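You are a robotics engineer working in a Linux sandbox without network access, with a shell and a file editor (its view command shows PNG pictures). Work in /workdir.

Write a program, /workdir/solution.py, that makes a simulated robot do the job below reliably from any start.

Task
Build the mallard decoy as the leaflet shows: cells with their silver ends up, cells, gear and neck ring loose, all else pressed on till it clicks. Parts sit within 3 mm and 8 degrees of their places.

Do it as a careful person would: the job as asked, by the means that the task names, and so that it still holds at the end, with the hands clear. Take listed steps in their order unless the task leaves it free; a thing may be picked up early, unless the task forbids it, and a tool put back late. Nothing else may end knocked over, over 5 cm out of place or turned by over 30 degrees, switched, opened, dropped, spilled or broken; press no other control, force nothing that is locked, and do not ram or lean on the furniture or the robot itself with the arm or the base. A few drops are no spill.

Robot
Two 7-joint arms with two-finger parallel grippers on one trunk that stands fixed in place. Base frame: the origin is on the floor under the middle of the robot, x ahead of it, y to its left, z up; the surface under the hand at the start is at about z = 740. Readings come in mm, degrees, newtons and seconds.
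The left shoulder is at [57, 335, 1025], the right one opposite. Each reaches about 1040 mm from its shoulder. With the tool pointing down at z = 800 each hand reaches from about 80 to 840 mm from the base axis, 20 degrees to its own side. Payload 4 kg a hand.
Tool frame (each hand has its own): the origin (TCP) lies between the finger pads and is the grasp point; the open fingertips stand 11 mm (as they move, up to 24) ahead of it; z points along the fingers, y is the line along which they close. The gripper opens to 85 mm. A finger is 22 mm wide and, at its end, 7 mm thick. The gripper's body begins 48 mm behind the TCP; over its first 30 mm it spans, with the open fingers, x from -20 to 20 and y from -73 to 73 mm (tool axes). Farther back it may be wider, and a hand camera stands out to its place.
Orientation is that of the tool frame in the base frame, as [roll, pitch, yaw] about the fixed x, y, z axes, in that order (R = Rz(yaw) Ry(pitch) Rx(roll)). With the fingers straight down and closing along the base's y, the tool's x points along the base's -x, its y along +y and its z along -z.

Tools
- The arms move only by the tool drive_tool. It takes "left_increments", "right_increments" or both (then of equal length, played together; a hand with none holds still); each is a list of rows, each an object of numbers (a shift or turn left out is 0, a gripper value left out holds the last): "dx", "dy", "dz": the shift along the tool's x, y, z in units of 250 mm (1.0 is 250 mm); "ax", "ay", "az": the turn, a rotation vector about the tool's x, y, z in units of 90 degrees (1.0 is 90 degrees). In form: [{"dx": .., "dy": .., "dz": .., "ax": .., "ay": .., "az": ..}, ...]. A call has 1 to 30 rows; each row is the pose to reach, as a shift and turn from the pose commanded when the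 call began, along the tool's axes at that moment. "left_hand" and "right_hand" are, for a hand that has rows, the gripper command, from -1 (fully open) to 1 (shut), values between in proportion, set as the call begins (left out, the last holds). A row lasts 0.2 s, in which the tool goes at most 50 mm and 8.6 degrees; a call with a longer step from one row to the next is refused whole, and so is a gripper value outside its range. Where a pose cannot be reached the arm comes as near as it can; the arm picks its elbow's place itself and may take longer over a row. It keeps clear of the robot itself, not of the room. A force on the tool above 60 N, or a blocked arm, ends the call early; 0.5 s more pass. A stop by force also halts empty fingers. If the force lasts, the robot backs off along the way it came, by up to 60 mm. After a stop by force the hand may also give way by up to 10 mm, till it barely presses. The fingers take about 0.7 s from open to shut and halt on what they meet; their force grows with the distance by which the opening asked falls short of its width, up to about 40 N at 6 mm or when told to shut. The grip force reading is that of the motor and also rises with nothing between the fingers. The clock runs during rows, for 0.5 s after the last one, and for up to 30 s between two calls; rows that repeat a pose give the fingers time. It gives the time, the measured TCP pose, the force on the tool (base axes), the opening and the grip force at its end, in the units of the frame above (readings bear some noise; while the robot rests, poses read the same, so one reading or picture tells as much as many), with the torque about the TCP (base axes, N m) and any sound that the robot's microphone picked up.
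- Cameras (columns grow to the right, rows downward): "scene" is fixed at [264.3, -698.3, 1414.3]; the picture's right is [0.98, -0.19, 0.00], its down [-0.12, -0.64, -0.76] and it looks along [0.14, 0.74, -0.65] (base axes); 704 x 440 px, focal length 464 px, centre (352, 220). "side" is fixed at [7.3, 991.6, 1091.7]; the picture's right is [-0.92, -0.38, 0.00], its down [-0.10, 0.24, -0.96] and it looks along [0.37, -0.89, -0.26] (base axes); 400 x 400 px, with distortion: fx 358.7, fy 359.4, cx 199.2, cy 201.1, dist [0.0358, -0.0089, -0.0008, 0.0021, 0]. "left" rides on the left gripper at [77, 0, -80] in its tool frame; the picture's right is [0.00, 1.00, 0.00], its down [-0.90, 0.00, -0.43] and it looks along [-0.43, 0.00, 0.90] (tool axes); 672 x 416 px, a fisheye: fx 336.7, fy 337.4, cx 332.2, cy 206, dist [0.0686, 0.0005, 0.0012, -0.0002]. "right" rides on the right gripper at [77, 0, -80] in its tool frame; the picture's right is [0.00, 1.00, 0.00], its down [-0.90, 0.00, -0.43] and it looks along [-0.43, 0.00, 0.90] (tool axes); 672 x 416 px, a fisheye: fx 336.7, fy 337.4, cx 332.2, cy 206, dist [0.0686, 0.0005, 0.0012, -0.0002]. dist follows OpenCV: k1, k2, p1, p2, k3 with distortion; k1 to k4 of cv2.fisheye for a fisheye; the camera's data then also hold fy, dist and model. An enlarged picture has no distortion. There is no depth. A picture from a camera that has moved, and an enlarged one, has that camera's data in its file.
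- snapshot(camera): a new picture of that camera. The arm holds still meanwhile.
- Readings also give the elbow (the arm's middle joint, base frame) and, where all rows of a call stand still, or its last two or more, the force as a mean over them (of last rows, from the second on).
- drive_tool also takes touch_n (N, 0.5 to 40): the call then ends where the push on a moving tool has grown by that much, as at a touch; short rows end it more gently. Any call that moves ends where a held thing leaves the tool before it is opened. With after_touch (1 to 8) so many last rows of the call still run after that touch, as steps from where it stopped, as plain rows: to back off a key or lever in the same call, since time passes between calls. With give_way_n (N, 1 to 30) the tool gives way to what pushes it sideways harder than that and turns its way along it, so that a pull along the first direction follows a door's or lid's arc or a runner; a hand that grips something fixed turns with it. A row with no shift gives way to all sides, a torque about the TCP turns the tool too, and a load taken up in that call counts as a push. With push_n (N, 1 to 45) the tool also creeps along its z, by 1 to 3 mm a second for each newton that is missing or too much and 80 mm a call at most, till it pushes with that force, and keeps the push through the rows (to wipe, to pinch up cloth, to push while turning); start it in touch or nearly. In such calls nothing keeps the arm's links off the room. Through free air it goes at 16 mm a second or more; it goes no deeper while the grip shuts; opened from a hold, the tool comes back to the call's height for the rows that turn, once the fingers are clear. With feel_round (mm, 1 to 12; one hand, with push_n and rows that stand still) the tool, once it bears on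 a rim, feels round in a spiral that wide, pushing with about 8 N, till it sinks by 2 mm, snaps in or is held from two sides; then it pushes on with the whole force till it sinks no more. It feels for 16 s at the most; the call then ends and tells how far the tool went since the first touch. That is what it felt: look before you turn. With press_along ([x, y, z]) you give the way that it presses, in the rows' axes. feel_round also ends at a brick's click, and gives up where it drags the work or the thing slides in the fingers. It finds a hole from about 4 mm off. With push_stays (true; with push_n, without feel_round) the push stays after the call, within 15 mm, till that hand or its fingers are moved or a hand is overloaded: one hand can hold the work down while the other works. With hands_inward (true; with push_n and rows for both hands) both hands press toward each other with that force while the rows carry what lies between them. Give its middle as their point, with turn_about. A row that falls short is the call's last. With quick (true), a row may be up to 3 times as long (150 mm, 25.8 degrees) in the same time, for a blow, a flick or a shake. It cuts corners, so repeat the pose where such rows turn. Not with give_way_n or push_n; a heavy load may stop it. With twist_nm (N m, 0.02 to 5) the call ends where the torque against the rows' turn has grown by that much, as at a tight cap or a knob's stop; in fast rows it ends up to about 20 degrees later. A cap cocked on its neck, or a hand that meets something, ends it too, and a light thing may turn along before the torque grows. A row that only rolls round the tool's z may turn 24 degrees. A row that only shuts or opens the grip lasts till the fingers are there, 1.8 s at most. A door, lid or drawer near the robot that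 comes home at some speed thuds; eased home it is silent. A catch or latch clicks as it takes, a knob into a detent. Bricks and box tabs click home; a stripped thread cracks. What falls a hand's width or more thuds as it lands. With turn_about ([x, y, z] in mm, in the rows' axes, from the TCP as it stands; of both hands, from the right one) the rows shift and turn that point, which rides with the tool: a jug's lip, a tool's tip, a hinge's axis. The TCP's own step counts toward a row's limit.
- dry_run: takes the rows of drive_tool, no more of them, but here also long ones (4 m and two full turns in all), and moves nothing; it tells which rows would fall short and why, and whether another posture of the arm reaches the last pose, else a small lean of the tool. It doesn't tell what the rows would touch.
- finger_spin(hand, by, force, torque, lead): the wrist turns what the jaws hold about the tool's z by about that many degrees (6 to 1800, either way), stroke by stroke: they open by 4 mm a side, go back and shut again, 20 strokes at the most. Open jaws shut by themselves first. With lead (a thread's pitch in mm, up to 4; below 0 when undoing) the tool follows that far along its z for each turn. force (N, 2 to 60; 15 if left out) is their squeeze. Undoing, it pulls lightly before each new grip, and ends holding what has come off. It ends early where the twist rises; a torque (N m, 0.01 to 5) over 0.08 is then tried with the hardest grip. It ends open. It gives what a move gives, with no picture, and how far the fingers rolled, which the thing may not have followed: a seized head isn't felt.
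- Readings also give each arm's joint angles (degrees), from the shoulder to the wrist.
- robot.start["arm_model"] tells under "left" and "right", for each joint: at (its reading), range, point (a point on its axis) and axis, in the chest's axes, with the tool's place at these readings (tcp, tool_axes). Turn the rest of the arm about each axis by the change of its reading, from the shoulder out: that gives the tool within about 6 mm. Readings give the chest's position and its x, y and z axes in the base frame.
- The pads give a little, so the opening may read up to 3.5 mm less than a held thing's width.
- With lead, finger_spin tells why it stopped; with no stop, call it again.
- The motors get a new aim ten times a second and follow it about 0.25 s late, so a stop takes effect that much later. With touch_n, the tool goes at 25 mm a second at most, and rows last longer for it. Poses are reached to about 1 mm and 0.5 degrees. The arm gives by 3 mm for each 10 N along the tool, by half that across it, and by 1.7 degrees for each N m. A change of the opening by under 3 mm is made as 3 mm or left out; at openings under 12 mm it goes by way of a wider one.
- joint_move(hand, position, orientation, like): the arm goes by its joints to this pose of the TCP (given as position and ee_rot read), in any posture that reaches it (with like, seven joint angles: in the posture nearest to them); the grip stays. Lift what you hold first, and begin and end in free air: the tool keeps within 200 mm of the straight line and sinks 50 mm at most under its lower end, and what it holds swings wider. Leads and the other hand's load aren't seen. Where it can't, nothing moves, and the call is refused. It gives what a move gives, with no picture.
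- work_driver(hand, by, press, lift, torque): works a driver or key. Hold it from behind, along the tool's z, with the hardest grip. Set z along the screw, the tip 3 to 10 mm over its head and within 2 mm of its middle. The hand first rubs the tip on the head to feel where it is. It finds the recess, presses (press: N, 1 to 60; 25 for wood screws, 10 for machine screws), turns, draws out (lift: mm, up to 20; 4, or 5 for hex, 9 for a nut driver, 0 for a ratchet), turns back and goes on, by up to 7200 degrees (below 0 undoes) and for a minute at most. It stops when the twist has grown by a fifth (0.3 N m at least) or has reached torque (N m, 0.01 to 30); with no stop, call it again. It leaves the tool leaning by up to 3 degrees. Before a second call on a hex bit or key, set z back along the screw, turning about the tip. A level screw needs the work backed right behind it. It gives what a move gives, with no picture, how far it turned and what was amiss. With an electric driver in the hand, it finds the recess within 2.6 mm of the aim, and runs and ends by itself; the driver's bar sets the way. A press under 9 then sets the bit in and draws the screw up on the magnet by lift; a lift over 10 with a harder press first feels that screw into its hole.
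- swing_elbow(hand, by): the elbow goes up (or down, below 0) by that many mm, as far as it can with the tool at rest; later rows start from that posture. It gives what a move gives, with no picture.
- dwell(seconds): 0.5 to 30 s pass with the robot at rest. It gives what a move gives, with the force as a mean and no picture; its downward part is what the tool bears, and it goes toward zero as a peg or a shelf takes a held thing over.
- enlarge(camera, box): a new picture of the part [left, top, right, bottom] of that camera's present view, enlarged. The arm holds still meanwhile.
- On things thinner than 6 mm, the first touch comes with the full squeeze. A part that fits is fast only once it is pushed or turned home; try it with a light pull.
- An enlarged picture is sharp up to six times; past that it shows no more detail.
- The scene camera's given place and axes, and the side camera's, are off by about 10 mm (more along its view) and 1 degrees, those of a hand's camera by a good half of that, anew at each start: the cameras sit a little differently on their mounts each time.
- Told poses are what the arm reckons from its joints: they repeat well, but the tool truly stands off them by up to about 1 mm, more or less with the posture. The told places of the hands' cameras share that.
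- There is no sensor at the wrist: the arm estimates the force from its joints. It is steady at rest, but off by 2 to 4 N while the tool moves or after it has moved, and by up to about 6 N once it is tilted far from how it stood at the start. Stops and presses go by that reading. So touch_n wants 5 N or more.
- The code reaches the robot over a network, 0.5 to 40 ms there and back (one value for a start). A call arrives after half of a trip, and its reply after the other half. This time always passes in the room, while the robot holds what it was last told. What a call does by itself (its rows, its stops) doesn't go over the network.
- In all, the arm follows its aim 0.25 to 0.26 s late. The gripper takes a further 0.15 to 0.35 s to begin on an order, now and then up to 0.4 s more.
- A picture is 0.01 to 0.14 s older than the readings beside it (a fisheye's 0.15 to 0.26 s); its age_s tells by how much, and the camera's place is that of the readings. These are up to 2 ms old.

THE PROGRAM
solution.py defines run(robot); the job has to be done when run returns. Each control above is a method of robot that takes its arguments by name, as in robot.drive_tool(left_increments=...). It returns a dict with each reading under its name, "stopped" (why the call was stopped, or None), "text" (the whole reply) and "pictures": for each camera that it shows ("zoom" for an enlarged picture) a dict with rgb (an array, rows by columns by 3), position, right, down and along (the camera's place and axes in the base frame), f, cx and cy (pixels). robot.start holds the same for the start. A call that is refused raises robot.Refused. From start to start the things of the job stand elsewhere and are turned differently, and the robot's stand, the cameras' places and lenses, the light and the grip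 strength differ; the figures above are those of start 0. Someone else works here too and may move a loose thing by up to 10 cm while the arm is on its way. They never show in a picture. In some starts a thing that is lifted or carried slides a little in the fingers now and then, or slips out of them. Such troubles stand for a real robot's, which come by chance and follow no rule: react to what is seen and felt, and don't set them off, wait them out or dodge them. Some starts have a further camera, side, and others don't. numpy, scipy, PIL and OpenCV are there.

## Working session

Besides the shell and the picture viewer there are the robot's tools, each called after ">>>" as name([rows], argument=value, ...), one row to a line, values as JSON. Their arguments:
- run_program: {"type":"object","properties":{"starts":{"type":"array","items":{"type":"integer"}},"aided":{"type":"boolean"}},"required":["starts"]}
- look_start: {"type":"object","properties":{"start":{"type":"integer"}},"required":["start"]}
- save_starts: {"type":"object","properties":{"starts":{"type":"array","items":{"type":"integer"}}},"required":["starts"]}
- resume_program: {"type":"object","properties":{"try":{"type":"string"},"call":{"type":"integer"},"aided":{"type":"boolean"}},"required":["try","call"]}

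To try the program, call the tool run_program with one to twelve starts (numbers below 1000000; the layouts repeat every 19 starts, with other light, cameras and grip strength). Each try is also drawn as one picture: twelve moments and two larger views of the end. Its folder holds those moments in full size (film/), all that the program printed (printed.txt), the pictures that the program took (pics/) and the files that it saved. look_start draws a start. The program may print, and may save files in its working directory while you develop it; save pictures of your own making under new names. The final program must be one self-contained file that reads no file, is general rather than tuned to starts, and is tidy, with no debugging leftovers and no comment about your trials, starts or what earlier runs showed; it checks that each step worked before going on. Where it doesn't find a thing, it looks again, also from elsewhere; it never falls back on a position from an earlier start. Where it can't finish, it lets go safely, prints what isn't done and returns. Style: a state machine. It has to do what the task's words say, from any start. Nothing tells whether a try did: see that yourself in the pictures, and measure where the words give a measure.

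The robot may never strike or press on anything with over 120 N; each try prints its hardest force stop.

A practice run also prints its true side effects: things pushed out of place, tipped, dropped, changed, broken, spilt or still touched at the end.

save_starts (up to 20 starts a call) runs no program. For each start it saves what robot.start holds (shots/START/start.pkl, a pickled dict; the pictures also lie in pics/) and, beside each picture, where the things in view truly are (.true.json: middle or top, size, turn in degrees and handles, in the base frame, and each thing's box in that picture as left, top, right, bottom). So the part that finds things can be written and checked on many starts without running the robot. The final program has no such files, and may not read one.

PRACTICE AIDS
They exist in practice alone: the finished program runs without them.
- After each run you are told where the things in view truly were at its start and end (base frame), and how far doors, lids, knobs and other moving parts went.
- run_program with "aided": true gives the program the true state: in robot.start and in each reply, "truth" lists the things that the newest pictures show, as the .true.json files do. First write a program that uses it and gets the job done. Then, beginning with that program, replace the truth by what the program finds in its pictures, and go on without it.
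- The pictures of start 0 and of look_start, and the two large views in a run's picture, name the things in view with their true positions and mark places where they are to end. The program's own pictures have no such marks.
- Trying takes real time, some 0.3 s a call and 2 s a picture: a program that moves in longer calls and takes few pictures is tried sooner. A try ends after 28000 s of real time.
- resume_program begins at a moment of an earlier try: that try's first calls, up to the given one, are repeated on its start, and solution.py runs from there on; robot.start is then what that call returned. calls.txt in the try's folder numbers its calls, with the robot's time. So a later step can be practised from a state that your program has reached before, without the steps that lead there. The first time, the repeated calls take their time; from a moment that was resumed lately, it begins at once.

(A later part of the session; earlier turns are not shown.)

View /workdir/runs/025_start82/film.png

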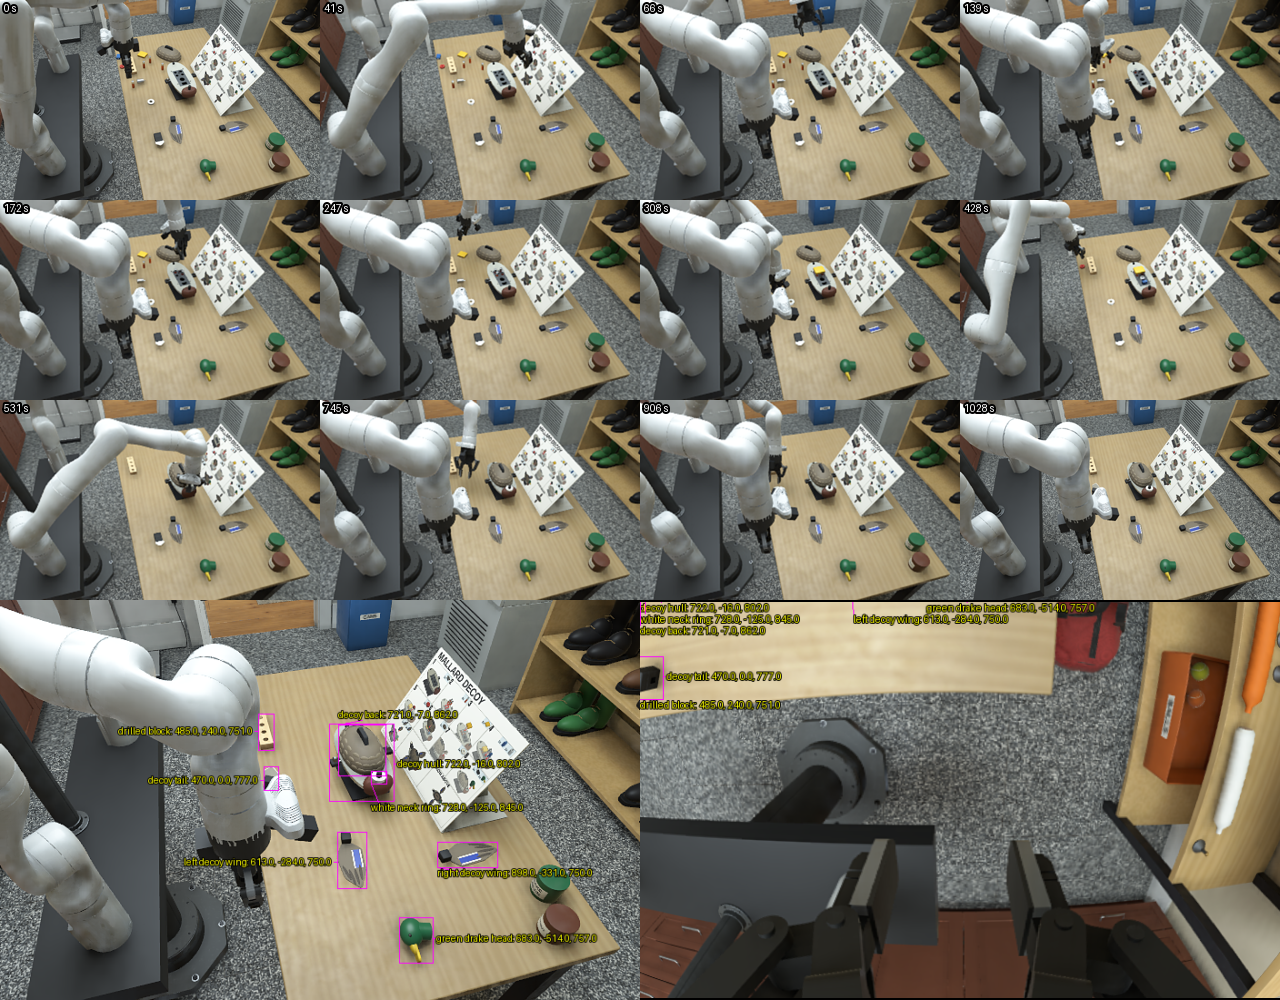

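```bash
cd /workdir; sed -n '/^APPROACH tail call 348/,$p' runs/025_start82/log.txt | grep -v "follow \(tin\|hull\|left\|right\|head\|drilled\)" | cut -c1-210 | head -190
```

```text
APPROACH tail call 348 clock 536 real 878 cpu 79 right w34 lean 0
   349 d r n7  [ 522.5 -274.3  897.6] F [ 0.7 -0.4 -1.6] w 43.2  
   351 look r122 [ 522.26 -299.27  767.58]
     follow tail True [-0.95  0.05 -0.36 -0.    0.    0.45] 0.94/1.00/258
GRASP tail call 351 clock 541 real 882 cpu 79 
   352 d r n2  [ 521.7 -299.5  841.5] F [-1.6 -0.2  0.5] w 43.2  
   353 d r n10 T [ 521.9 -299.   793.4] F [-0.2 -0.8  3.9] w 43.2  
   355 look r67 [ 521.31 -299.22  767.22]
     follow tail True [0.19 0.01 0.09 0.   0.   0.03] 0.80/1.00/272
   356 d r n6 T [ 521.5 -299.5  767.6] F [0.3 0.3 1.4] w 43.2  
   357 d r n1  [ 521.4 -299.5  767.7] F [0.3 0.4 1.5] w 34.0  
   358 d r n4  [ 521.9 -299.5  792.8] F [-0.8 -0.2  0. ] w 34.0  
CARRY tail call 358 clock 550 real 892 cpu 80 
SET_DOWN tail call 358 clock 550 real 893 cpu 80 lift 0.0
   359 d r n6  [ 511.8 -120.2  855.8] F [ 0.1 -2.1  1.1] w 34.0  
   360 d r n13 T [ 511.4 -120.3  792.4] F [-2.  -1.1  4.4] w 34.0  
     felt: height 24.2 off [-0.08 -0.18]
   362 look r72 [ 499.97 -140.26  778.87]
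     follow_load tail True [ 0.1  -0.28  0.03  0.    0.02 -0.03] 0.67/0.83/193 0.68/0.83/193 0.67/0.83/194 0.67/0.83/194
   363 d r n3  [ 511.9 -119.7  779.9] F [-1.2 -0.6  3.3] w 34.0  
   364 d r n5 T [ 511.7 -119.9  767.9] F [-0.8 -0.7  5. ] w 34.0  
     felt: height -0.3 off [0.43 0.  ]
   365 d r n1  [ 511.7 -119.9  766.4] F [-0.1 -1.   2.5] w 43.2  
   366 d r n4  [ 511.3 -119.3  793.1] F [-1.2  0.9  1.4] w 43.2  
CHOOSE tail call 366 clock 562 real 911 cpu 81 
   367 d r n17  [ 379.4 -500.4 1090.1] F [-0.8 -0.1  0.7] w 43.2  
APPROACH tail call 367 clock 567 real 915 cpu 81 left w34 lean 15
   368 d l n18  [ 505.7 -130.2  901.5] F [ 0.7 -1.2 -0.8] w 43.2  
   370 look r122 [ 510.11 -122.49  769.85]
     follow tail True [ 0.31  0.38 -0.44  0.    0.   -0.1 ] 0.84/1.00/277
GRASP tail call 370 clock 573 real 920 cpu 81 
   371 d l n2  [ 507.4 -128.1  843.9] F [ 1.2 -1.4  0.2] w 43.2  
   372 d l n10 T [ 506.8 -128.1  794.3] F [0.1 0.5 0.7] w 43.2  
   374 look r67 [ 510.42 -122.1   769.41]
     follow tail True [ 1.04  1.15 -0.72 -0.03  0.01  0.04] 0.79/1.00/211
   375 d l n6 T [ 511.4 -121.   768.2] F [ 0.6 -0.8  0.7] w 43.2  
   376 d l n1  [ 511.5 -121.   768.2] F [ 0.6 -0.5  0.8] w 34.0  
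   377 d l n4  [ 511.4 -120.7  793.8] F [ 0.7  0.1 -1. ] w 34.0  
CARRY tail call 377 clock 583 real 929 cpu 82 
   378 d l n24  [571.8 -74.7 891.6] F [-0.4  0.9  0.3] w 0.0 stopped in row 9 (left hand): the held thing left the tool; the commanded pose is now the  ['heard: thud']
   380 look r150 [712.77 102.59 836.32]
RECOVER tail call 380 clock 587 real 935 cpu 82 
CHOOSE tail call 380 clock 587 real 935 cpu 82 
   381 d l n17  [ 378.9  499.8 1090.3] F [0.8 1.1 0.1] w 0.0  
   382 d r n14  [ 484.    13.5 1040.1] F [-0.7 -1.9  0.2] w 43.2  
   384 look r240 [585.33 -95.05 740.  ]
   385 d r n7  [ 598.2 -241.7 1039.8] F [ 0.4 -2.2  0.5] w 43.2  
   387 look r240 [585.33 -95.05 740.  ]
   388 d r n10  [ 455.5 -165.7 1040.4] F [-1.5 -2.   0.1] w 43.2  
   390 look r240 [585.33 -95.05 740.  ]
     DETECT tail True askew [558.52 -41.86 749.83] up [-0.14 -0.   -0.99] in hull [  16.74 -164.52    9.77] strays 0.42/-17 0.37/-60 0.86/326 cpu 26
   391 d r n14  [ 379.9 -500.3 1090.2] F [0.2 0.1 2.2] w 43.2  
APPROACH tail call 391 clock 636 real 1009 cpu 111 left w34 lean 22
   392 d l n15  [559.  -31.4 899.5] F [1.7 0.6 0. ] w 44.0  
   394 look r122 [557.6  -58.05 769.47]
     follow tail True [-0.03 -0.71 -0.63 -0.34  0.27  0.23] 0.91/1.00/285
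GRASP tail call 394 clock 641 real 1014 cpu 112 
   395 d l n2  [558.4 -47.8 844.9] F [0.9 2.3 2.1] w 44.0  
   396 d l n10 T [558.2 -47.1 797.2] F [0.9 0.5 1.3] w 44.0  
   398 look r67 [557.57 -58.71 768.78]
     follow tail True [-0.15  0.12  0.54 -0.12 -0.12  0.06] 0.82/1.00/258
   399 d l n6 T [556.7 -58.2 769.2] F [ 2.2  2.1 -0.6] w 44.0  
   400 d l n1  [557.2 -58.6 769.5] F [ 2.   2.6 -0.9] w 34.0  
   401 d l n4  [557.  -58.3 794.7] F [ 1.   1.  -1.2] w 34.0  
CARRY tail call 401 clock 652 real 1024 cpu 112 
SET_DOWN tail call 401 clock 652 real 1025 cpu 113 lift 0.0
   402 d l n24  [538.3 -38.4 869.4] F [1.5 0.6 0.7] w 0.0 stopped in row 6 (left hand): the held thing left the tool; the commanded pose is now the  ['heard: thud']
RECOVER tail call 402 clock 654 real 1028 cpu 113 
CHOOSE tail call 402 clock 654 real 1028 cpu 113 
   403 d l n16  [ 379.5  499.8 1090.1] F [ 2.1  1.6 -0.7] w 0.0  
   404 d r n14  [ 416.7   39.6 1039.8] F [ 0.4 -0.4  0.5] w 43.2  
   406 look r240 [529.31 -57.84 740.  ]
   407 d r n7  [ 558.1 -204.  1040. ] F [-1.2  0.   2.1] w 43.2  
   409 look r240 [529.31 -57.84 740.  ]
   410 d r n10  [ 407.  -140.9 1040.7] F [ 0.6 -1.5  1. ] w 43.2  
   412 look r240 [529.31 -57.84 740.  ]
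     DETECT tail True askew [592.44 -48.54 749.48] up [-0.14  0.   -0.99] in hull [  25.35 -130.75    9.54] strays 0.34/-73 0.43/-15 0.44/-6 0.45/-3 0.50/22 0.84/340 cpu 61
   413 d r n14  [ 380.2 -500.1 1090.5] F [-0.9 -0.5  0.3] w 43.2  
APPROACH tail call 413 clock 703 real 1165 cpu 176 left w34 lean 52
   414 d l n16  [520.6  -8.9 865.3] F [ 1.6  0.1 -1. ] w 44.4  
   416 look r122 [596.77 -50.95 765.38]
     follow tail True [-0.03  0.46  0.11 -0.42 -1.14  0.18] 0.92/1.00/295
GRASP tail call 416 clock 708 real 1170 cpu 177 
   417 d l n5  [567.9 -34.6 849.8] F [ 0.5  0.5 -0.9] w 44.4  
   418 d l n12 T [567.4 -33.5 789.9] F [ 3.6 -0.3  0.2] w 44.4  
   420 look r67 [596.62 -50.51 765.07]
     follow tail True [-0.01 -0.08 -0.04 -0.01  0.09  0.04] 0.93/1.00/285
   421 d l n9 T [597.1 -49.9 764.9] F [ 1.1  0.6 -0.3] w 44.4  
   422 d l n1  [596.9 -50.  764.9] F [ 1.2  0.4 -0.9] w 34.0  
   423 d l n4  [597.  -49.9 790. ] F [ 0.9 -1.3 -1.3] w 34.0  
CARRY tail call 423 clock 720 real 1181 cpu 177 
SET_DOWN tail call 423 clock 720 real 1182 cpu 179 lift 0.0
   424 d l n18  [471.5 -84.  857.2] F [ 2.1 -1.  -0.4] w 34.0  
   425 d l n12 T [472.1 -84.2 798.7] F [ 2.   0.3 -0.7] w 34.0  
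     felt: height 24.5 off [ 0.25 -0.09]
   427 look r72 [480.19 -70.07 801.35]
     follow_load tail True [-0.09 -0.11 -0.03  0.03 -0.01 -0.03] 0.83/0.37/98 0.83/0.37/98 0.76/0.39/103 0.40/0.50/131
   428 d l n3  [472.3 -84.3 785.8] F [ 2.1 -0.1 -0.5] w 34.0  
   429 d l n5 T [472.  -84.1 774.3] F [-0.4  0.2  3.8] w 34.0  
     felt: height 0.2 off [0.26 0.01]
   430 d l n1  [472.1 -83.7 772. ] F [0.2 0.1 0. ] w 44.4  
   431 d l n6  [ 461.1 -101.8  809.2] F [ 1.   0.5 -1.6] w 44.4  
CHOOSE tail call 431 clock 735 real 1202 cpu 179 
APPROACH tail call 431 clock 735 real 1202 cpu 179 left w34 lean 45
   432 d l n11  [531.2  18.1 864.5] F [0.4 0.6 0.9] w 44.0  
   434 look r122 [487.17 -57.59 764.49]
     follow tail True [-0.16 -0.99 -0.18  0.01 -0.01  0.26] 0.77/1.00/210
CHOOSE tail call 434 clock 739 real 1207 cpu 180 
APPROACH tail call 434 clock 739 real 1209 cpu 182 left w34 lean 60
   435 d l n1  [533.   21.8 862.4] F [1.  0.5 1.6] w 39.2  
   437 look r122 [489.7  -53.59 762.34]
     follow tail True [-0.14 -0.01  0.02 -0.01  0.    0.01] 0.77/1.00/212
GRASP tail call 437 clock 745 real 1214 cpu 183 
   438 d l n5  [506.2 -24.7 858.7] F [1.2 1.2 0.5] w 39.2  
   439 d l n16 T [506.  -24.8 781.5] F [1.1 1.9 0.4] w 39.2  
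   441 look r67 [489.56 -53.6  762.36]
     follow tail True [ 0.08 -0.    0.26  0.03 -0.02  0.02] 0.84/1.00/183
   442 d l n8 T [489.1 -53.6 762.7] F [0.5 2.6 0.8] w 39.2  
   443 d l n1  [489.2 -53.5 762.9] F [0.6 2.7 1.1] w 34.0  
   444 d l n4  [489.8 -53.6 787.7] F [2.3 2.1 0.4] w 34.0  
CARRY tail call 444 clock 756 real 1224 cpu 183 
   445 d l n24  [533.7 -15.2 858.4] F [ 2.2  2.8 -0.1] w 0.0 stopped in row 7 (left hand): the held thing left the tool; the commanded pose is now the  
   447 look r150 [714.02 103.58 836.02]
RECOVER tail call 447 clock 760 real 1228 cpu 184 
CHOOSE tail call 447 clock 760 real 1228 cpu 184 
   448 d l n15  [ 380.1  500.3 1089.9] F [1.5 1.6 0.2] w 0.0  
   449 d r n15  [ 401.7   62.4 1040.6] F [ 0.9 -2.4  0.5] w 43.2  
   451 look r240 [519.11 -28.29 740.  ]
   452 d r n7  [ 555.  -171.8 1039.9] F [ 0.   1.5 -0.1] w 43.2  
   454 look r240 [519.11 -28.29 740.  ]
   455 d r n10  [ 401.3 -117.5 1040.2] F [-1.1 -0.2  0. ] w 43.2  
   457 look r240 [519.11 -28.29 740.  ]
     DETECT tail True level [471.37  16.26 754.37] up [ 0. -0.  1.] in hull [ -46.35 -247.52   14.52] strays 0.38/-47 0.35/-66 0.42/-25 0.37/-56 0.51/23 0.47/9 0.40/-19 0.35/-53 cpu 95
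   458 d r n15  [ 379.2 -499.6 1090.2] F [ 0.6 -0.1 -0.1] w 43.2  
APPROACH tail call 458 clock 809 real 1372 cpu 280 left w34 lean 15
   459 d l n14  [466.9   6.3 902.1] F [0.8 3.1 0.7] w 42.8  
   461 look r122 [462.37  -1.85 769.67]
     DETECT tail False strays  cpu 2
     follow tail False [0. 0. 0. 0. 0. 0.] 0.39/1.00/271 0.47/1.00/252 0.47/1.00/252 0.45/1.00/250
CHOOSE tail call 461 clock 814 real 1378 cpu 282 
   462 d l n15  [ 347.4  -65.6 1039.6] F [ 1.9  0.2 -0.8] w 42.8  
   464 look r240 [471.37  16.26 740.  ]
   465 d l n7  [ 517.8  157.2 1040. ] F [ 3.1 -0.3  1.1] w 42.8  
   467 look r240 [471.37  16.26 740.  ]
   468 d l n10  [ 360.1  114.6 1040.7] F [1.1 0.4 0.5] w 42.8  
   470 look r240 [471.37  16.26 740.  ]
     DETECT tail False strays 0.41/-32 0.38/-46 0.43/-19 0.46/9 0.44/-6 0.40/-42 0.43/-11 0.48/9 cpu 123
   471 d l n12  [ 505.7   15.2 1040.1] F [1.1 0.4 0. ] w 42.8  
   473 look r240 [600. 130. 740.]
   474 d l n7  [ 602.9  277.2 1040. ] F [ 1.6  0.2 -1.2] w 42.8  
   476 look r240 [600. 130. 740.]
   477 d l n10  [ 465.1  190.9 1039.5] F [2.  2.1 0.4] w 42.8  
   479 look r240 [600. 130. 740.]
     DETECT tail True level [475.95  25.01 754.57] up [-0.  0.  1.] in hull [ -54.98 -242.18   14.9 ] strays 0.43/-7 0.43/-9 0.39/-14 0.28/-64 0.57/34 0.35/-51 cpu 41
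APPROACH tail call 479 clock 869 real 1573 cpu 446 left w34 lean 15
   480 d l n20  [471.4  15.6 902.4] F [ 0.6  0.8 -0.5] w 42.8  
   482 look r122 [466.74   7.01 769.86]
     follow tail True [ 1.41  2.65  0.04 -0.    0.   -1.01] 0.43/1.00/278
GRASP tail call 482 clock 905 real 1587 cpu 446 
   483 d l n2  [471.6  16.2 843.1] F [0.9 1.8 1. ] w 42.8  
   484 d l n10 T [471.9  15.9 795.2] F [0.8 1.6 0.4] w 42.8  
   486 look r67 [468.2    9.64 769.91]
     DETECT tail False strays  cpu 1
     follow tail False [0. 0. 0. 0. 0. 0.] 0.26/1.00/215 0.27/1.00/215 0.37/0.84/204 0.35/1.00/283
CHOOSE tail call 486 clock 910 real 1591 cpu 447 
   487 d l n15  [ 356.1  -57.3 1040.3] F [ 0.6 -1.1 -1.2] w 42.8  
   489 look r240 [477.73  27.47 740.  ]
   490 d l n7  [ 520.8  168.3 1040.3] F [0.5 0.3 0.4] w 42.8  
   492 look r240 [477.73  27.47 740.  ]
   493 d l n10  [ 364.   122.4 1040.4] F [2.5 0.8 0. ] w 42.8  
   495 look r240 [477.73  27.47 740.  ]
     DETECT tail False strays 0.44/-6 0.39/-41 0.40/-40 0.44/-5 0.42/-12 0.46/3 0.40/-35 0.51/15 cpu 131
   496 d l n12  [ 506.1   15.9 1039.7] F [0.4 0.7 0.9] w 42.8  
   498 look r240 [600. 130. 740.]
   499 d l n7  [ 602.7  278.4 1039.3] F [0.5 1.3 0.1] w 42.8  
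   501 look r240 [600. 130. 740.]
   502 d l n10  [ 464.6  191.4 1040.5] F [ 0.9  1.6 -0.4] w 42.8  
   504 look r240 [600. 130. 740.]
     DETECT tail True askew [475.24  22.85 749.15] up [-0.1   0.01 -0.99] in hull [ -53.29 -242.99    9.36] strays 0.46/3 0.86/354 cpu 24
APPROACH tail call 504 clock 964 real 1775 cpu 606 left w34 lean 39
   505 d l n20  [491.4  51.  891.4] F [2.  1.8 2.5] w 42.8  
   507 look r122 [470.15  13.   766.65]
     follow tail True [-0.66 -1.77 -1.41  1.18 -1.24  0.08] 0.90/1.00/274
GRASP tail call 507 clock 996 real 1790 cpu 606 
   508 d l n2  [480.4  31.7 844.2] F [0.8 2.6 1. ] w 42.8  
   509 d l n10 T [480.   31.8 795.9] F [0.2 2.1 1.7] w 42.8  
   511 look r67 [469.36  11.12 765.62]
     follow tail True [-0.65 -0.35  1.33  0.67 -0.54  0.08] 0.83/1.00/230
   512 d l n8 T [468.   11.2 767.3] F [0.5 3.1 1.9] w 42.8  
   513 d l n1  [468.1  11.3 767.6] F [0.5 3.1 2. ] w 34.0  
```

```bash
cd /workdir; grep -n -B9 -A4 "passed its limit" runs/025_start83/log.txt runs/023_start59/log.txt | cut -d- -f3- | cut -c1-200; sed -n '/^TOW receiver call 255/,/^APPROACH receiver/p' runs/025_start87/log.txt | grep -v "follow \(tin\|hull\|left\|right\|head\|drilled\|gear\|back\|neck\|tail\)" | cut -c1-200 | head -60
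```

```text
     follow_hull hull True [-0.29  0.14 -0.33  0.01 -0.   -0.02] 0.89/0.40/914
   240 d l n2  [527.1  53.2 877.4] F [ 0.   1.5 -1.5] w 25.7  
   241 d l n14 T [527.3  52.8 851.6] F [-0.3  1.8  3.3] w 25.7  
     felt: height 1.0 off [ 0.27 -0.51]
   242 d l n2  [527.5  52.8 851.5] F [-2.1  3.  10.1] w 25.7  
   243 d l n2  [527.4  52.9 851.5] F [-2.1  2.9 14.6] w 25.7  
   244 d l n2  [527.5  52.9 851.4] F [-3.9  3.8 21.2] w 25.7  
   245 d l n2  [527.4  53.  851.3] F [-4.5  3.9 27.4] w 25.7  
   246 d l n2  [527.3  52.9 850.9] F [-2.7  2.3 28.9] w 25.7  

   248 d l n1  [526.9  53.4 849.4] F [-0.4  0.7  0.7] w 25.7  ['stops so far: 1, the hardest at 60 N']
     pressed None height -1.2
RELEASE motor call 248 clock 400 real 741 cpu 78 
   249 d l n1  [527.   53.3 849.4] F [-0.2  0.4 -0.6] w 35.5  ['stops so far: 1, the hardest at 60 N']

   253 d r n2  [ 604.5 -183.5  866.4] F [ 0.2  0.3 -0.7] w 25.7  
   254 d r n2  [ 604.2 -183.6  862.6] F [ 0.3 -0.7  0.7] w 25.7  
   255 d r n2  [ 604.3 -183.8  859.2] F [-2.2 -0.6  2.1] w 25.7  
   256 d r n2  [ 603.9 -184.   855. ] F [-1.   1.7  2.2] w 25.7  
   257 d r n2  [ 603.8 -184.   849.9] F [ 0.  -0.6  2.2] w 25.7  
   258 d r n2  [ 603.8 -183.9  849.5] F [-0.9  0.3  7.3] w 25.7  
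   259 d r n2  [ 603.7 -183.9  849.5] F [-3.4 -0.2 13.6] w 25.7  
   260 d r n2  [ 603.7 -183.8  849.4] F [-6.  -0.8 20.2] w 25.7  
   261 d r n2  [ 603.6 -183.9  849.1] F [-4.2 -2.1 24.9] w 25.7  

   263 d r n1  [ 604.4 -183.6  849.9] F [-1.5 -0.3  1.8] w 25.7  ['stops so far: 1, the hardest at 60 N']
     pressed None height 0.8
RELEASE motor call 263 clock 427 real 813 cpu 77 
   264 d r n1  [ 604.5 -183.7  849.8] F [-0.1  0.6  1.2] w 35.5  ['stops so far: 1, the hardest at 60 N']
TOW receiver call 255 clock 468 real 861 cpu 144 
   256 d l n13  [ 380.2  499.3 1090.4] F [ 2.1 -1.  -2.3] w 35.5  
   257 d r n18  [ 757.8 -151.6  885.1] F [ 1.2 -1.   0.4] w 0.0  
   259 look r105 [ 759.58 -150.74  752.95]
     follow receiver True [ 0.42  0.08 -0.4  -0.   -0.01  0.05] 0.93/1.00/128
   260 d r n1  [ 757.5 -154.2  848.9] F [ 1.2 -2.5  0.1] w 0.0  
   261 d r n3  [ 756.  -154.3  845.5] F [ 1.3 -2.5 -0.4] w 0.0  
   262 d r n9 T [ 756.6 -155.4  800.2] F [-2.2 -2.4  1. ] w 0.0  
     MISS [ 0.49 -1.18 -0.85]
   263 d r n6 T [ 757.1 -154.7  791.3] F [-1.7 -2.3  2.5] w 0.0 stopped in row 6 (right hand): the force on the tool changed by as much as was asked; the  
   264 d r n10  [ 723.7 -166.4  788. ] F [ 0.4 -1.5  1. ] w 0.0  
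   265 d r n4  [ 723.5 -167.   813.3] F [ 0.8 -2.7 -2.1] w 0.0  
CHOOSE receiver call 265 clock 503 real 893 cpu 145 
   266 d r n20  [ 644.9  -39.9 1040.1] F [ 1.5 -2.6 -0.1] w 0.0  
     MISS [-1.11 -1.27 -0.02]
   268 look r240 [ 727.09 -162.64  740.  ]
   269 d r n7  [ 713.8 -309.7 1040.4] F [-0.5 -1.3  0.3] w 0.0  
   271 look r240 [ 727.09 -162.64  740.  ]
   272 d r n10  [ 586.5 -208.6 1039.4] F [-0.3 -1.3 -1.1] w 0.0  
   274 look r240 [ 727.09 -162.64  740.  ]
     DETECT receiver True level [ 772.43 -155.79  752.12] up [-0.05  1.   -0.  ] in hull [199.71 205.43  12.24] strays 0.79/134 cpu 7
TOW receiver call 274 clock 516 real 936 cpu 170 
   275 d r n24  [ 740.8 -175.   900.4] F [-1.3 -2.1 -0.1] w 0.0  
   276 d r n5  [ 770.8 -157.8  883.7] F [-0.2 -1.6 -1. ] w 0.0  
   278 look r105 [ 772.43 -155.79  752.12]
     follow receiver True [-0.53  0.09  0.21 -0.37  2.59 -0.45] 0.91/1.00/128
   279 d r n1  [ 770.6 -159.8  851.4] F [ 1.1 -1.   1.1] w 0.0  
   280 d r n3  [ 769.4 -160.4  847.9] F [-0.2 -1.   1.7] w 0.0  
   281 d r n10 T [ 769.  -160.2  800.1] F [ 0.  -1.8  0.5] w 0.0  
   282 d r n6 T [ 769.3 -159.4  791.3] F [ 0.5 -1.3  2.2] w 0.0 stopped in row 6 (right hand): the force on the tool changed by as much as was asked; the  
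   283 d r n10  [ 760.3 -161.7  789. ] F [-0.4 -2.4  1.7] w 0.0 stopped in row 5 (right hand): the force on the tool passed its limit at 60 N (the reading ['stops so far: 1, the hardest at 60 N']
   284 d r n4  [ 760.4 -162.5  814.2] F [ 0.1 -1.  -1.7] w 0.0  ['stops so far: 1, the hardest at 60 N']
CHOOSE receiver call 284 clock 559 real 971 cpu 172 
   285 d r n20  [ 659.2  -43.  1040. ] F [ 0.2 -2.8  0.2] w 0.0  ['stops so far: 1, the hardest at 60 N']
   287 look r240 [ 739.17 -167.63  740.  ]
   288 d r n7  [ 724.5 -314.6 1041.3] F [ 0.9 -1.6  1.3] w 0.0  ['stops so far: 1, the hardest at 60 N']
   290 look r240 [ 739.17 -167.63  740.  ]
   291 d r n10  [ 598.3 -212.6 1039.4] F [ 0.4 -1.  -0.6] w 0.0  ['stops so far: 1, the hardest at 60 N']
   293 look r240 [ 739.17 -167.63  740.  ]
     DETECT receiver True level [ 774.38 -154.19  752.19] up [ 0.05 -1.   -0.  ] in hull [198.02 207.62  12.32] strays 0.80/138 cpu 5
TOW receiver call 293 clock 573 real 1001 cpu 187 
   294 d r n24  [ 745.9 -174.   902.1] F [-0.2 -3.3  0.3] w 0.0  ['stops so far: 1, the hardest at 60 N']
   295 d r n5  [ 772.7 -155.9  884.2] F [-0.4 -1.8 -0.2] w 0.0  ['stops so far: 1, the hardest at 60 N']
   297 look r105 [ 774.38 -154.19  752.19]
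     follow receiver True [-0.25  0.03  0.19 -0.4   2.61 -0.47] 0.91/1.00/128
   298 d r n1  [ 771.9 -157.8  852.2] F [-0.2 -0.7  0.2] w 0.0  ['stops so far: 1, the hardest at 60 N']
   299 d r n11 T [ 770.8 -157.4  801.2] F [ 0.7 -2.2 -0.6] w 0.0  ['stops so far: 1, the hardest at 60 N']
   300 d r n6 T [ 771.8 -157.5  791.4] F [ 1.2 -1.2  1.6] w 0.0 stopped in row 6 (right hand): the force on the tool changed by as much as was asked; the  ['stops so far: 1, the hardest at 60 N']
   301 d r n10  [ 738.2 -169.7  786.8] F [ 1.8 -1.3  0. ] w 0.0  ['stops so far: 1, the hardest at 60 N']
   302 d r n4  [ 738.4 -169.5  812.8] F [ 0.6 -1.4 -0.9] w 0.0  ['stops so far: 1, the hardest at 60 N']
CHOOSE receiver call 302 clock 608 real 1030 cpu 188 
   303 d r n20  [ 662.5  -41.3 1040.4] F [-1.1 -2.9 -0.8] w 0.0  ['stops so far: 1, the hardest at 60 N']
   305 look r240 [ 741.41 -166.1   740.  ]
   306 d r n7  [ 727.3 -314.2 1039.3] F [-0.3  0.3  0.1] w 0.0  ['stops so far: 1, the hardest at 60 N']
   308 look r240 [ 741.41 -166.1   740.  ]
   309 d r n10  [ 600.7 -211.2 1039.7] F [ 0.1 -2.7 -2.4] w 0.0  ['stops so far: 1, the hardest at 60 N']
   311 look r240 [ 741.41 -166.1   740.  ]
     DETECT receiver True level [ 776.92 -155.95  752.83] up [-0.05  1.   -0.  ] in hull [200.08 209.65  12.86] strays 0.84/150 cpu 5
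TOW receiver call 311 clock 621 real 1092 cpu 206 
   312 d r n11  [ 773.9 -155.1  884.3] F [-0.2 -1.6  0.7] w 0.0  ['stops so far: 1, the hardest at 60 N']
```

```bash
cd /workdir; for f in runs/02[1-5]_start*/log.txt; do awk -v f=$(basename $(dirname $f)) '/^[A-Z_]+ /{st=$0} /held thing left/{split(st,a," call"); print f, a[1], $3, $4, substr($0, index($0,"in row"), 10)}' $f; done
```

```text
021_start30 GRASP cell l n4 in row 4 (
021_start34 GRASP receiver r n4 in row 4 (
021_start35 CARRY gear r n14 in row 8 (
022_start39 CARRY cell l n19 in row 7 (
022_start39 CHOOSE receiver l n22 in row 1 (
022_start41 CARRY tail r n17 in row 8 (
022_start42 SET_DOWN head r n16 in row 4 (
022_start43 SET_DOWN motor r n4 in row 1 (
022_start44 CARRY gear r n24 in row 16 
023_start57 CARRY cell r n24 in row 10 
023_start57 SET_DOWN cell r n3 in row 3 (
023_start57 SET_DOWN cell r n2 in row 2 (
023_start57 CARRY cell r n22 in row 9 (
023_start60 GRASP motor r n4 in row 4 (
023_start68 GRASP receiver r n4 in row 4 (
023_start68 CHOOSE receiver r n7 in row 1 (
024_start72 CARRY tail r n11 in row 4 (
024_start77 SET_DOWN motor r n24 in row 13 
025_start69 GRASP cell l n4 in row 4 (
025_start82 CARRY tail l n24 in row 9 (
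025_start82 SET_DOWN tail l n24 in row 6 (
025_start82 CARRY tail l n24 in row 7 (
025_start87 CARRY receiver r n23 in row 20 
025_start88 CARRY cell l n7 in row 3 (
025_start90 GRASP cell l n4 in row 4 (
025_start90 CARRY right wing r n16 in row 7 (
```

```bash
cd /workdir; sed -n '/^APPROACH receiver call 27/,/^CARRY receiver/p' runs/025_start88/log.txt | grep -v "follow \(tin\|hull\|left\|right\|head\|drilled\|gear\|back\|neck\|tail\)" | cut -c1-200 | head -60; dev/sm.sh 025_start69 025_start81 025_start8[4569] 025_start9? 2>/dev/null | head -0; for s in 69 81 84 85 86 89 90 91; do dev/sm.sh 025_start$s | grep "==\|!\|<\|no-\|TOW\| J\|I.* I.* I\|) |"; done | cut -c1-400
```

```text
APPROACH receiver call 277 clock 487 real 799 cpu 93 left w26 lean 0
   278 d l n12  [665.4 269.6 894.6] F [-0.1  0.2 -2.3] w 35.5  
   280 look r105 [666.3  295.31 765.27]
     follow receiver True [ 0.36  0.02 -0.02  0.    0.   -0.34] 0.96/1.00/136
GRASP receiver call 280 clock 492 real 803 cpu 93 
   281 d l n2  [666.6 295.2 842.2] F [-0.5 -0.3 -2.2] w 35.5  
   282 d l n12 T [667.  295.4 787.6] F [-0.6 -0.5 -0.9] w 35.5  
   284 look r50 [666.55 295.34 765.26]
     follow receiver True [ 0.03 -0.18 -0.47 -0.   -0.    0.13] 0.93/1.00/134
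   285 d l n5 T [666.6 295.1 784.3] F [-0.3  0.6 -2. ] w 35.5 stopped in row 3 (left hand): the force on the tool changed by as much as was asked; the c 
   286 d l n1  [666.8 295.2 787.4] F [-1.  -0.4 -2.6] w 35.5  
CHOOSE receiver call 286 clock 499 real 810 cpu 94 
APPROACH receiver call 286 clock 499 real 811 cpu 95 left w26 lean 0
   287 d l n3  [667.  269.9 896. ] F [ 0.3  2.6 -2.6] w 35.5  
     MISS [ 0.76 -0.26  1.21]
   289 look r105 [666.63 295.15 764.79]
     follow receiver True [ 0.14  0.29  0.58  0.    0.   -0.16] 0.95/1.00/136
GRASP receiver call 289 clock 502 real 815 cpu 95 
   290 d l n2  [666.3 295.2 841.3] F [-1.9  1.5 -1. ] w 35.5  
     MISS [-0.41 -0.25 -1.27]
   291 d l n11 T [666.6 295.5 786.6] F [-1.1 -1.4 -1.5] w 35.5  
   293 look r50 [666.71 295.45 765.37]
     follow receiver True [-0.02 -0.22 -0.67 -0.01 -0.01  0.13] 0.93/1.00/134
   294 d l n5 T [667.1 295.2 782. ] F [-1.7  1.8 -2.5] w 35.5 stopped in row 4 (left hand): the force on the tool changed by as much as was asked; the c 
   295 d l n1  [666.8 295.7 787.8] F [-1.  -0.4 -2.7] w 35.5  
CHOOSE receiver call 295 clock 509 real 822 cpu 95 
APPROACH receiver call 295 clock 509 real 823 cpu 96 left w26 lean 0
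   296 d l n3  [667.2 269.9 894.6] F [-0.9  1.2 -3.5] w 35.5  
   298 look r105 [666.73 295.23 764.7 ]
     follow receiver True [-0.19  0.27  0.55  0.01  0.01 -0.1 ] 0.95/1.00/136
GRASP receiver call 298 clock 513 real 827 cpu 97 
   299 d l n2  [667.  295.6 842.1] F [-1.6 -0.9 -1.6] w 35.5  
   300 d l n12 T [666.4 295.3 786.9] F [-1.   0.2 -1.8] w 35.5  
   302 look r50 [666.51 295.5  765.25]
     follow receiver True [ 0.24 -0.44 -0.34 -0.01 -0.    0.09] 0.93/1.00/134
   303 d l n5 T [667.3 295.  779.9] F [-0.4  2.2 -2.8] w 35.5 stopped in row 4 (left hand): the force on the tool changed by as much as was asked; the c 
   304 d l n1  [666.2 296.4 787. ] F [-2.   1.8 -1.3] w 35.5  
CHOOSE receiver call 304 clock 520 real 834 cpu 97 
APPROACH receiver call 304 clock 520 real 836 cpu 98 left w26 lean 0
   305 d l n3  [666.2 270.2 896.2] F [-2.5  2.8 -2.9] w 35.5  
     MISS [-0.19  0.12  1.29]
   307 look r105 [666.79 295.06 764.91]
     follow receiver True [-0.13  0.52  0.61  0.01  0.   -0.09] 0.95/1.00/136
GRASP receiver call 307 clock 524 real 841 cpu 98 
   308 d l n2  [666.3 295.5 841.5] F [-1.5  2.  -0.9] w 35.5  
   309 d l n11 T [666.6 295.3 787.1] F [-1.5  0.8  0.8] w 35.5  
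   311 look r50 [666.62 295.57 765.52]
     follow receiver True [ 0.03 -0.37 -0.55 -0.01 -0.    0.11] 0.93/1.00/134
   312 d l n5 T [666.3 295.4 765.2] F [-2.3  0.   1.4] w 35.5  
   313 d l n1  [666.3 295.5 765.3] F [-1.6  0.  -0.6] w 25.9  
   314 d l n4  [666.8 295.3 790.6] F [-1.8  1.4 -1.8] w 25.9  
CARRY receiver call 314 clock 533 real 851 cpu 99 
== 025_start69
cell@40: A(l14/0) G C I h1.3 p1.3 R K | A(r14/0) G C I h1.3 p1.3 R K | A(l14/0) G !102in row 4 (left hand): the held thing left the tool; the commanded pos C RECOVER@102 | <level z25 up1.0> A(l14/0) G C I^13 h13.1 R K | A(l14/0) G C I^14 h13.5 R K |
cell lid@160: A(r49/45) <level z6 up1.0> moved(cell lid,28) | A(l49/0) G C I h4.9 snap@8N p-1.0 R K |
== 025_start81
@0: SURVEY@0 CALIBRATE@15 CALIBRATE@27 CALIBRATE@40 INVENTORY@40 moved(hull,11) |
cell@40: A(l14/0) G C I h1.0 p1.0 R K | A(l14/0) G C I h0.8 p0.8 R K | A(l14/0) G C slid(3,0) I^2 h1.2 R K | A(l14/15) G C I^5 h4.6 R K |
cell lid@138: A(l49/0) G <none> | <level z6 up1.0> A(l49/1) G C I h0.5 snap@24N p-0.7 R K |
receiver@184: A(l26/0) G C D h-0.9 | A(r26/60) G C slid(3,2) I^5 h23.0 I^5 h23.7 I^5 h22.8 I^5 h23.8 I^5 h23.5 I^5 h31.5 | C D h-0.4 | A(l26/0) G C I h0.4 snap@28N p-0.9 R K |
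head@415: A(r36/26) G C D^8 h9.9 | A(l43/0) <level z31 up1.0> moved(head,10) G C I h9.6 snap@24N p-0.0 R K |
== 025_start84
@0: SURVEY@0 CALIBRATE@16 CALIBRATE@28 CALIBRATE@41 INVENTORY@41 moved(hull,15) |
cell@41: A(l14/0) G C I h1.0 p1.7 R K | A(r14/0) G C I h0.9 p0.9 R K | A(l14/0) G C I^1 h0.8 R K | A(r14/0) G C I^13 h13.4 R K |
== 025_start85
@0: SURVEY@0 CALIBRATE@15 CALIBRATE@27 CALIBRATE@40 INVENTORY@40 moved(hull,11) |
cell@40: A(l14/0) G C I h0.8 p0.8 R K | A(r14/0) G C I h0.3 p0.3 R K | A(r14/15) G C I h0.4 p0.4 R K | A(l14/0) G C I^1 h1.3 R K |
receiver@244: A(l26/60) G C I^5 h31.7 slid(5,3) h19.0 I^5 h19.2 I^5 h19.5 I^5 h5.3 R K P snap@41N K |
gear@304: A(l33/0) G <none> | <level z5 up1.0> A(l33/0) G C I h11.2 I h10.8 I h11.6 I h11.0 p0.6 R K |
head@457: A(r36/26) G C D^8 h9.1 | A(l43/0) <level z31 up1.0> moved(head,13) G C I h10.2 snap@22N p-0.3 R K |
== 025_start86
@0: SURVEY@0 CALIBRATE@14 CALIBRATE@23 CALIBRATE@35 INVENTORY@35 moved(hull,11) |
cell@35: A(l14/0) G C I h0.7 p0.7 R K | A(r14/0) G C I h1.6 p1.8 R K | A(r14/0) G C I^1 h1.2 R K | A(l14/15) G C I^5 h5.1 R K |
gear@269: A(l33/0) G <none> | <level z4 up1.0> A(l33/0) G C I h11.1 I h10.9 I h11.0 p11.4 I h0.6 p0.6 R K |
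head@440: A(r36/26) G C D^8 h10.0 | A(l43/0) <level z31 up1.0> moved(head,8) G C I h7.7 snap@17N p0.3 R K |
== 025_start89
cell@40: A(l14/0) G C I h0.7 p0.7 R K | A(l14/0) G C I h0.9 p1.1 R K | A(l14/15) G C I h1.3 p1.8 R K | A(l14/0) G C I^14 h13.6 R K |
motor@170: A(r26/30) G <none> | moved(receiver,38) <askew z12 up-0.0> A(r26/48) G C D h0.1 | A(l26/0) G C I h0.4 snap@25N p-0.8 R K |
head@355: A(r36/26) G C D^8 h9.8 | A(l43/0) <level z31 up1.0> moved(head,9) G C I h10.2 p3.8 R K P snap@30N K |
== 025_start90
@0: SURVEY@0 CALIBRATE@15 CALIBRATE@24 CALIBRATE@34 INVENTORY@34 moved(hull,13) |
cell@57: A(l14/0) G !67in row 4 (left hand): the held thing left the tool; the commanded pos C RECOVER@67 | <level z25 up1.0> A(l14/0) G C I h0.5 p1.2 R K | A(r14/0) G C I h0.9 p0.9 R K | A(l14/0) G C I^1 h1.2 R K | A(l14/15) G C I^5 h5.3 R K |
right wing@501: A(r24/0) G C thud@-1N !512in row 7 (right hand): the held thing left the tool; the commanded po RECOVER@514 | <level z11 up1.0> A(r24/0) G C I h0.8 snap@29N p-0.7 R K | FINISH@555
== 025_start91
@0: SURVEY@0 CALIBRATE@14 CALIBRATE@26 CALIBRATE@39 INVENTORY@39 moved(hull,12) |
cell@39: A(l14/0) G C I h1.8 p1.8 R K | A(l14/0) G C I h1.4 p1.8 R K | A(l14/0) G C I^1 h1.6 R K | A(l14/0) G C I^14 h13.6 R K |
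cell lid@141: A(l49/0) G C I h14.6 snap@1N h-0.2 R K J J |
head@407: A(r36/26) G C D^8 h10.1 | A(r43/15) G <level z32 up1.0> moved(head,68) | A(r43/15) G C I h10.1 p3.6 R K P !479in row 2 (right hand): the arm was blocked; the commanded pose is now K no-rider P snap@36N K |
```

```bash
cd /workdir; for s in 85 86; do sed -n '/^APPROACH gear/,/^APPROACH back/p' runs/025_start$s/log.txt | grep "follow_\|felt\|pressed\|^INSERT\|follow gear\|DETECT\| T \[" | cut -c1-170 | tail -32; echo; done
```

```text
   328 d l n3 T [400.1 427.7 765.4] F [-1.7 -0.3  1.7] w 41.8  
     follow_load gear True [ 0.1  -0.14  0.07  0.02  0.02 -0.  ] 0.69/0.76/98 0.70/0.77/98 0.69/0.77/98 0.68/0.77/99
INSERT gear call 334 clock 538 real 881 cpu 85 lift 0.0
   336 d l n6 T [ 531.  -129.5  883.8] F [-2.3 -0.4  1.4] w 31.7  
     felt: height 20.0 off [0.26 0.18]
     follow_load gear True [-0.15 -0.05 -0.01  0.    0.01  0.  ] 0.63/0.76/98 0.64/0.76/98 0.62/0.78/100 0.64/0.77/98
     follow_hull hull True [-0.17 -0.06 -0.03  0.03 -0.06  0.01] 0.84/0.45/999
   340 d l n8 T [ 530.9 -130.   874.9] F [-2.6  1.4  1.5] w 31.7 stopped in row 5 (left hand): the force on the tool changed by as much as was asked; the c 
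     felt: height 11.2 off [ 0.61 -0.15]
INSERT gear call 341 clock 546 real 892 cpu 85 lift 0.0
   343 d l n6 T [ 530.9 -129.7  884. ] F [-1.8 -0.3  0.9] w 31.7  
     felt: height 20.3 off [0.61 0.15]
     follow_load gear True [-0.06 -0.07  0.01  0.01  0.01  0.  ] 0.63/0.76/98 0.64/0.76/98 0.65/0.76/97 0.62/0.78/100
     follow_hull hull True [-0.08  0.04 -0.08  0.02 -0.03 -0.03] 0.86/0.44/958
   347 d l n9 T [ 530.1 -130.4  874.5] F [-2.4  1.9  2.8] w 31.7 stopped in row 5 (left hand): the force on the tool changed by as much as was asked; the c 
     felt: height 10.8 off [ 0.05 -0.58]
INSERT gear call 348 clock 553 real 903 cpu 86 lift 0.0
   350 d l n6 T [ 530.4 -130.   883.7] F [-1.2  1.5  1.8] w 31.7  
     felt: height 20.0 off [ 0.35 -0.18]
     follow_load gear True [-0.   -0.02  0.01  0.    0.01  0.  ] 0.63/0.76/98 0.63/0.76/98 0.63/0.76/97 0.57/0.79/103
     follow_hull hull True [-0.09 -0.21 -0.02  0.   -0.01  0.02] 0.85/0.45/990
   354 d l n8 T [ 530.6 -130.6  875.2] F [-2.3 -0.3  1.1] w 31.7 stopped in row 6 (left hand): the force on the tool changed by as much as was asked; the c 
     felt: height 11.6 off [ 0.66 -0.57]
INSERT gear call 355 clock 561 real 914 cpu 86 lift 0.0
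   357 d l n6 T [ 530.3 -130.1  882.8] F [-2.5 -0.7  1.1] w 31.7  
     felt: height 19.2 off [ 0.36 -0.07]
     follow_load gear True [-0.04 -0.03  0.01  0.    0.01  0.  ] 0.63/0.76/98 0.64/0.76/98 0.64/0.76/97 0.60/0.79/103
     follow_hull hull True [ 0.03  0.11 -0.07  0.01 -0.01 -0.  ] 0.85/0.45/994
   361 d l n9 T [ 529.9 -130.   874.6] F [-0.7 -0.8  2.2] w 31.7 stopped in row 7 (left hand): the force on the tool changed by as much as was asked; the c 
     felt: height 11.0 off [ 0.01 -0.06]
     pressed None height 0.6
     follow_rider gear True [ 0.41  0.22  1.24 -0.03  0.01  0.29] 0.64/0.93/121 0.64/0.93/121

     follow_load gear True [-0.   -0.08  0.08  0.01  0.02 -0.  ] 0.65/0.77/99 0.66/0.78/100 0.65/0.78/100 0.59/0.81/105
INSERT gear call 298 clock 483 real 838 cpu 90 lift 0.0
   300 d l n6 T [ 475.3 -132.8  883.4] F [ 1.2  0.3 -0.8] w 32.3  
     felt: height 19.2 off [ 0.12 -0.1 ]
     follow_load gear True [-0.13 -0.05 -0.01  0.    0.   -0.  ] 0.62/0.77/99 0.62/0.77/99 0.62/0.77/99 0.58/0.80/103
     follow_hull hull True [-0.43  0.1   0.14 -0.01 -0.02  0.02] 0.87/0.40/871
   304 d l n8 T [ 474.9 -132.7  875.4] F [ 0.8 -0.3 -1.2] w 32.3 stopped in row 6 (left hand): the force on the tool changed by as much as was asked; the c 
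     felt: height 11.1 off [ 0.33 -0.16]
INSERT gear call 305 clock 491 real 850 cpu 91 lift 0.0
   307 d l n6 T [ 475.  -132.9  884. ] F [ 1.2  0.2 -1.2] w 32.3  
     felt: height 19.7 off [ 0.43 -0.36]
     follow_load gear True [-0.03 -0.    0.    0.    0.01 -0.  ] 0.62/0.77/99 0.63/0.77/99 0.61/0.78/101 0.59/0.79/103
     follow_hull hull True [ 0.1   0.   -0.32 -0.01 -0.03 -0.01] 0.88/0.41/882
   311 d l n8 T [ 474.3 -132.5  874.9] F [ 0.  -0.3 -2. ] w 32.3 stopped in row 6 (left hand): the force on the tool changed by as much as was asked; the c 
     felt: height 10.9 off [-0.27  0.01]
INSERT gear call 312 clock 499 real 862 cpu 91 lift 0.0
   314 d l n6 T [ 474.4 -132.6  884.3] F [ 1.4 -0.7 -0.8] w 32.3  
     felt: height 20.3 off [-0.17 -0.09]
     follow_load gear True [-0.   -0.03  0.02  0.    0.01 -0.  ] 0.61/0.77/99 0.62/0.77/99 0.62/0.77/99 0.57/0.80/104
     follow_hull hull True [-0.05 -0.16  0.14 -0.01 -0.03  0.02] 0.87/0.40/879
   318 d l n8 T [ 475.  -132.4  875.2] F [ 1.4 -0.7 -0.5] w 32.3 stopped in row 6 (left hand): the force on the tool changed by as much as was asked; the c 
     felt: height 11.0 off [0.55 0.23]
     pressed None height 11.4
INSERT gear call 324 clock 511 real 881 cpu 91 lift 0.0
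   326 d l n6 T [ 474.9 -132.4  884.9] F [ 0.8  0.5 -2.1] w 32.3  
     felt: height 20.7 off [0.45 0.23]
     follow_load gear True [-0.03  0.01  0.01 -0.    0.01 -0.  ] 0.63/0.77/99 0.63/0.77/99 0.58/0.80/104 0.63/0.77/99
     follow_hull hull True [ 0.11  0.18  0.01 -0.   -0.02  0.  ] 0.89/0.40/879
   330 d l n9 T [ 474.4 -132.2  864.8] F [-0.9  1.5  1.8] w 32.3  
     felt: height 0.6 off [-0.08  0.26]
     pressed None height 0.6
     follow_rider gear True [-0.36 -0.14  1.63  0.03 -0.07  0.17] 0.63/0.93/122 0.63/0.93/122
```

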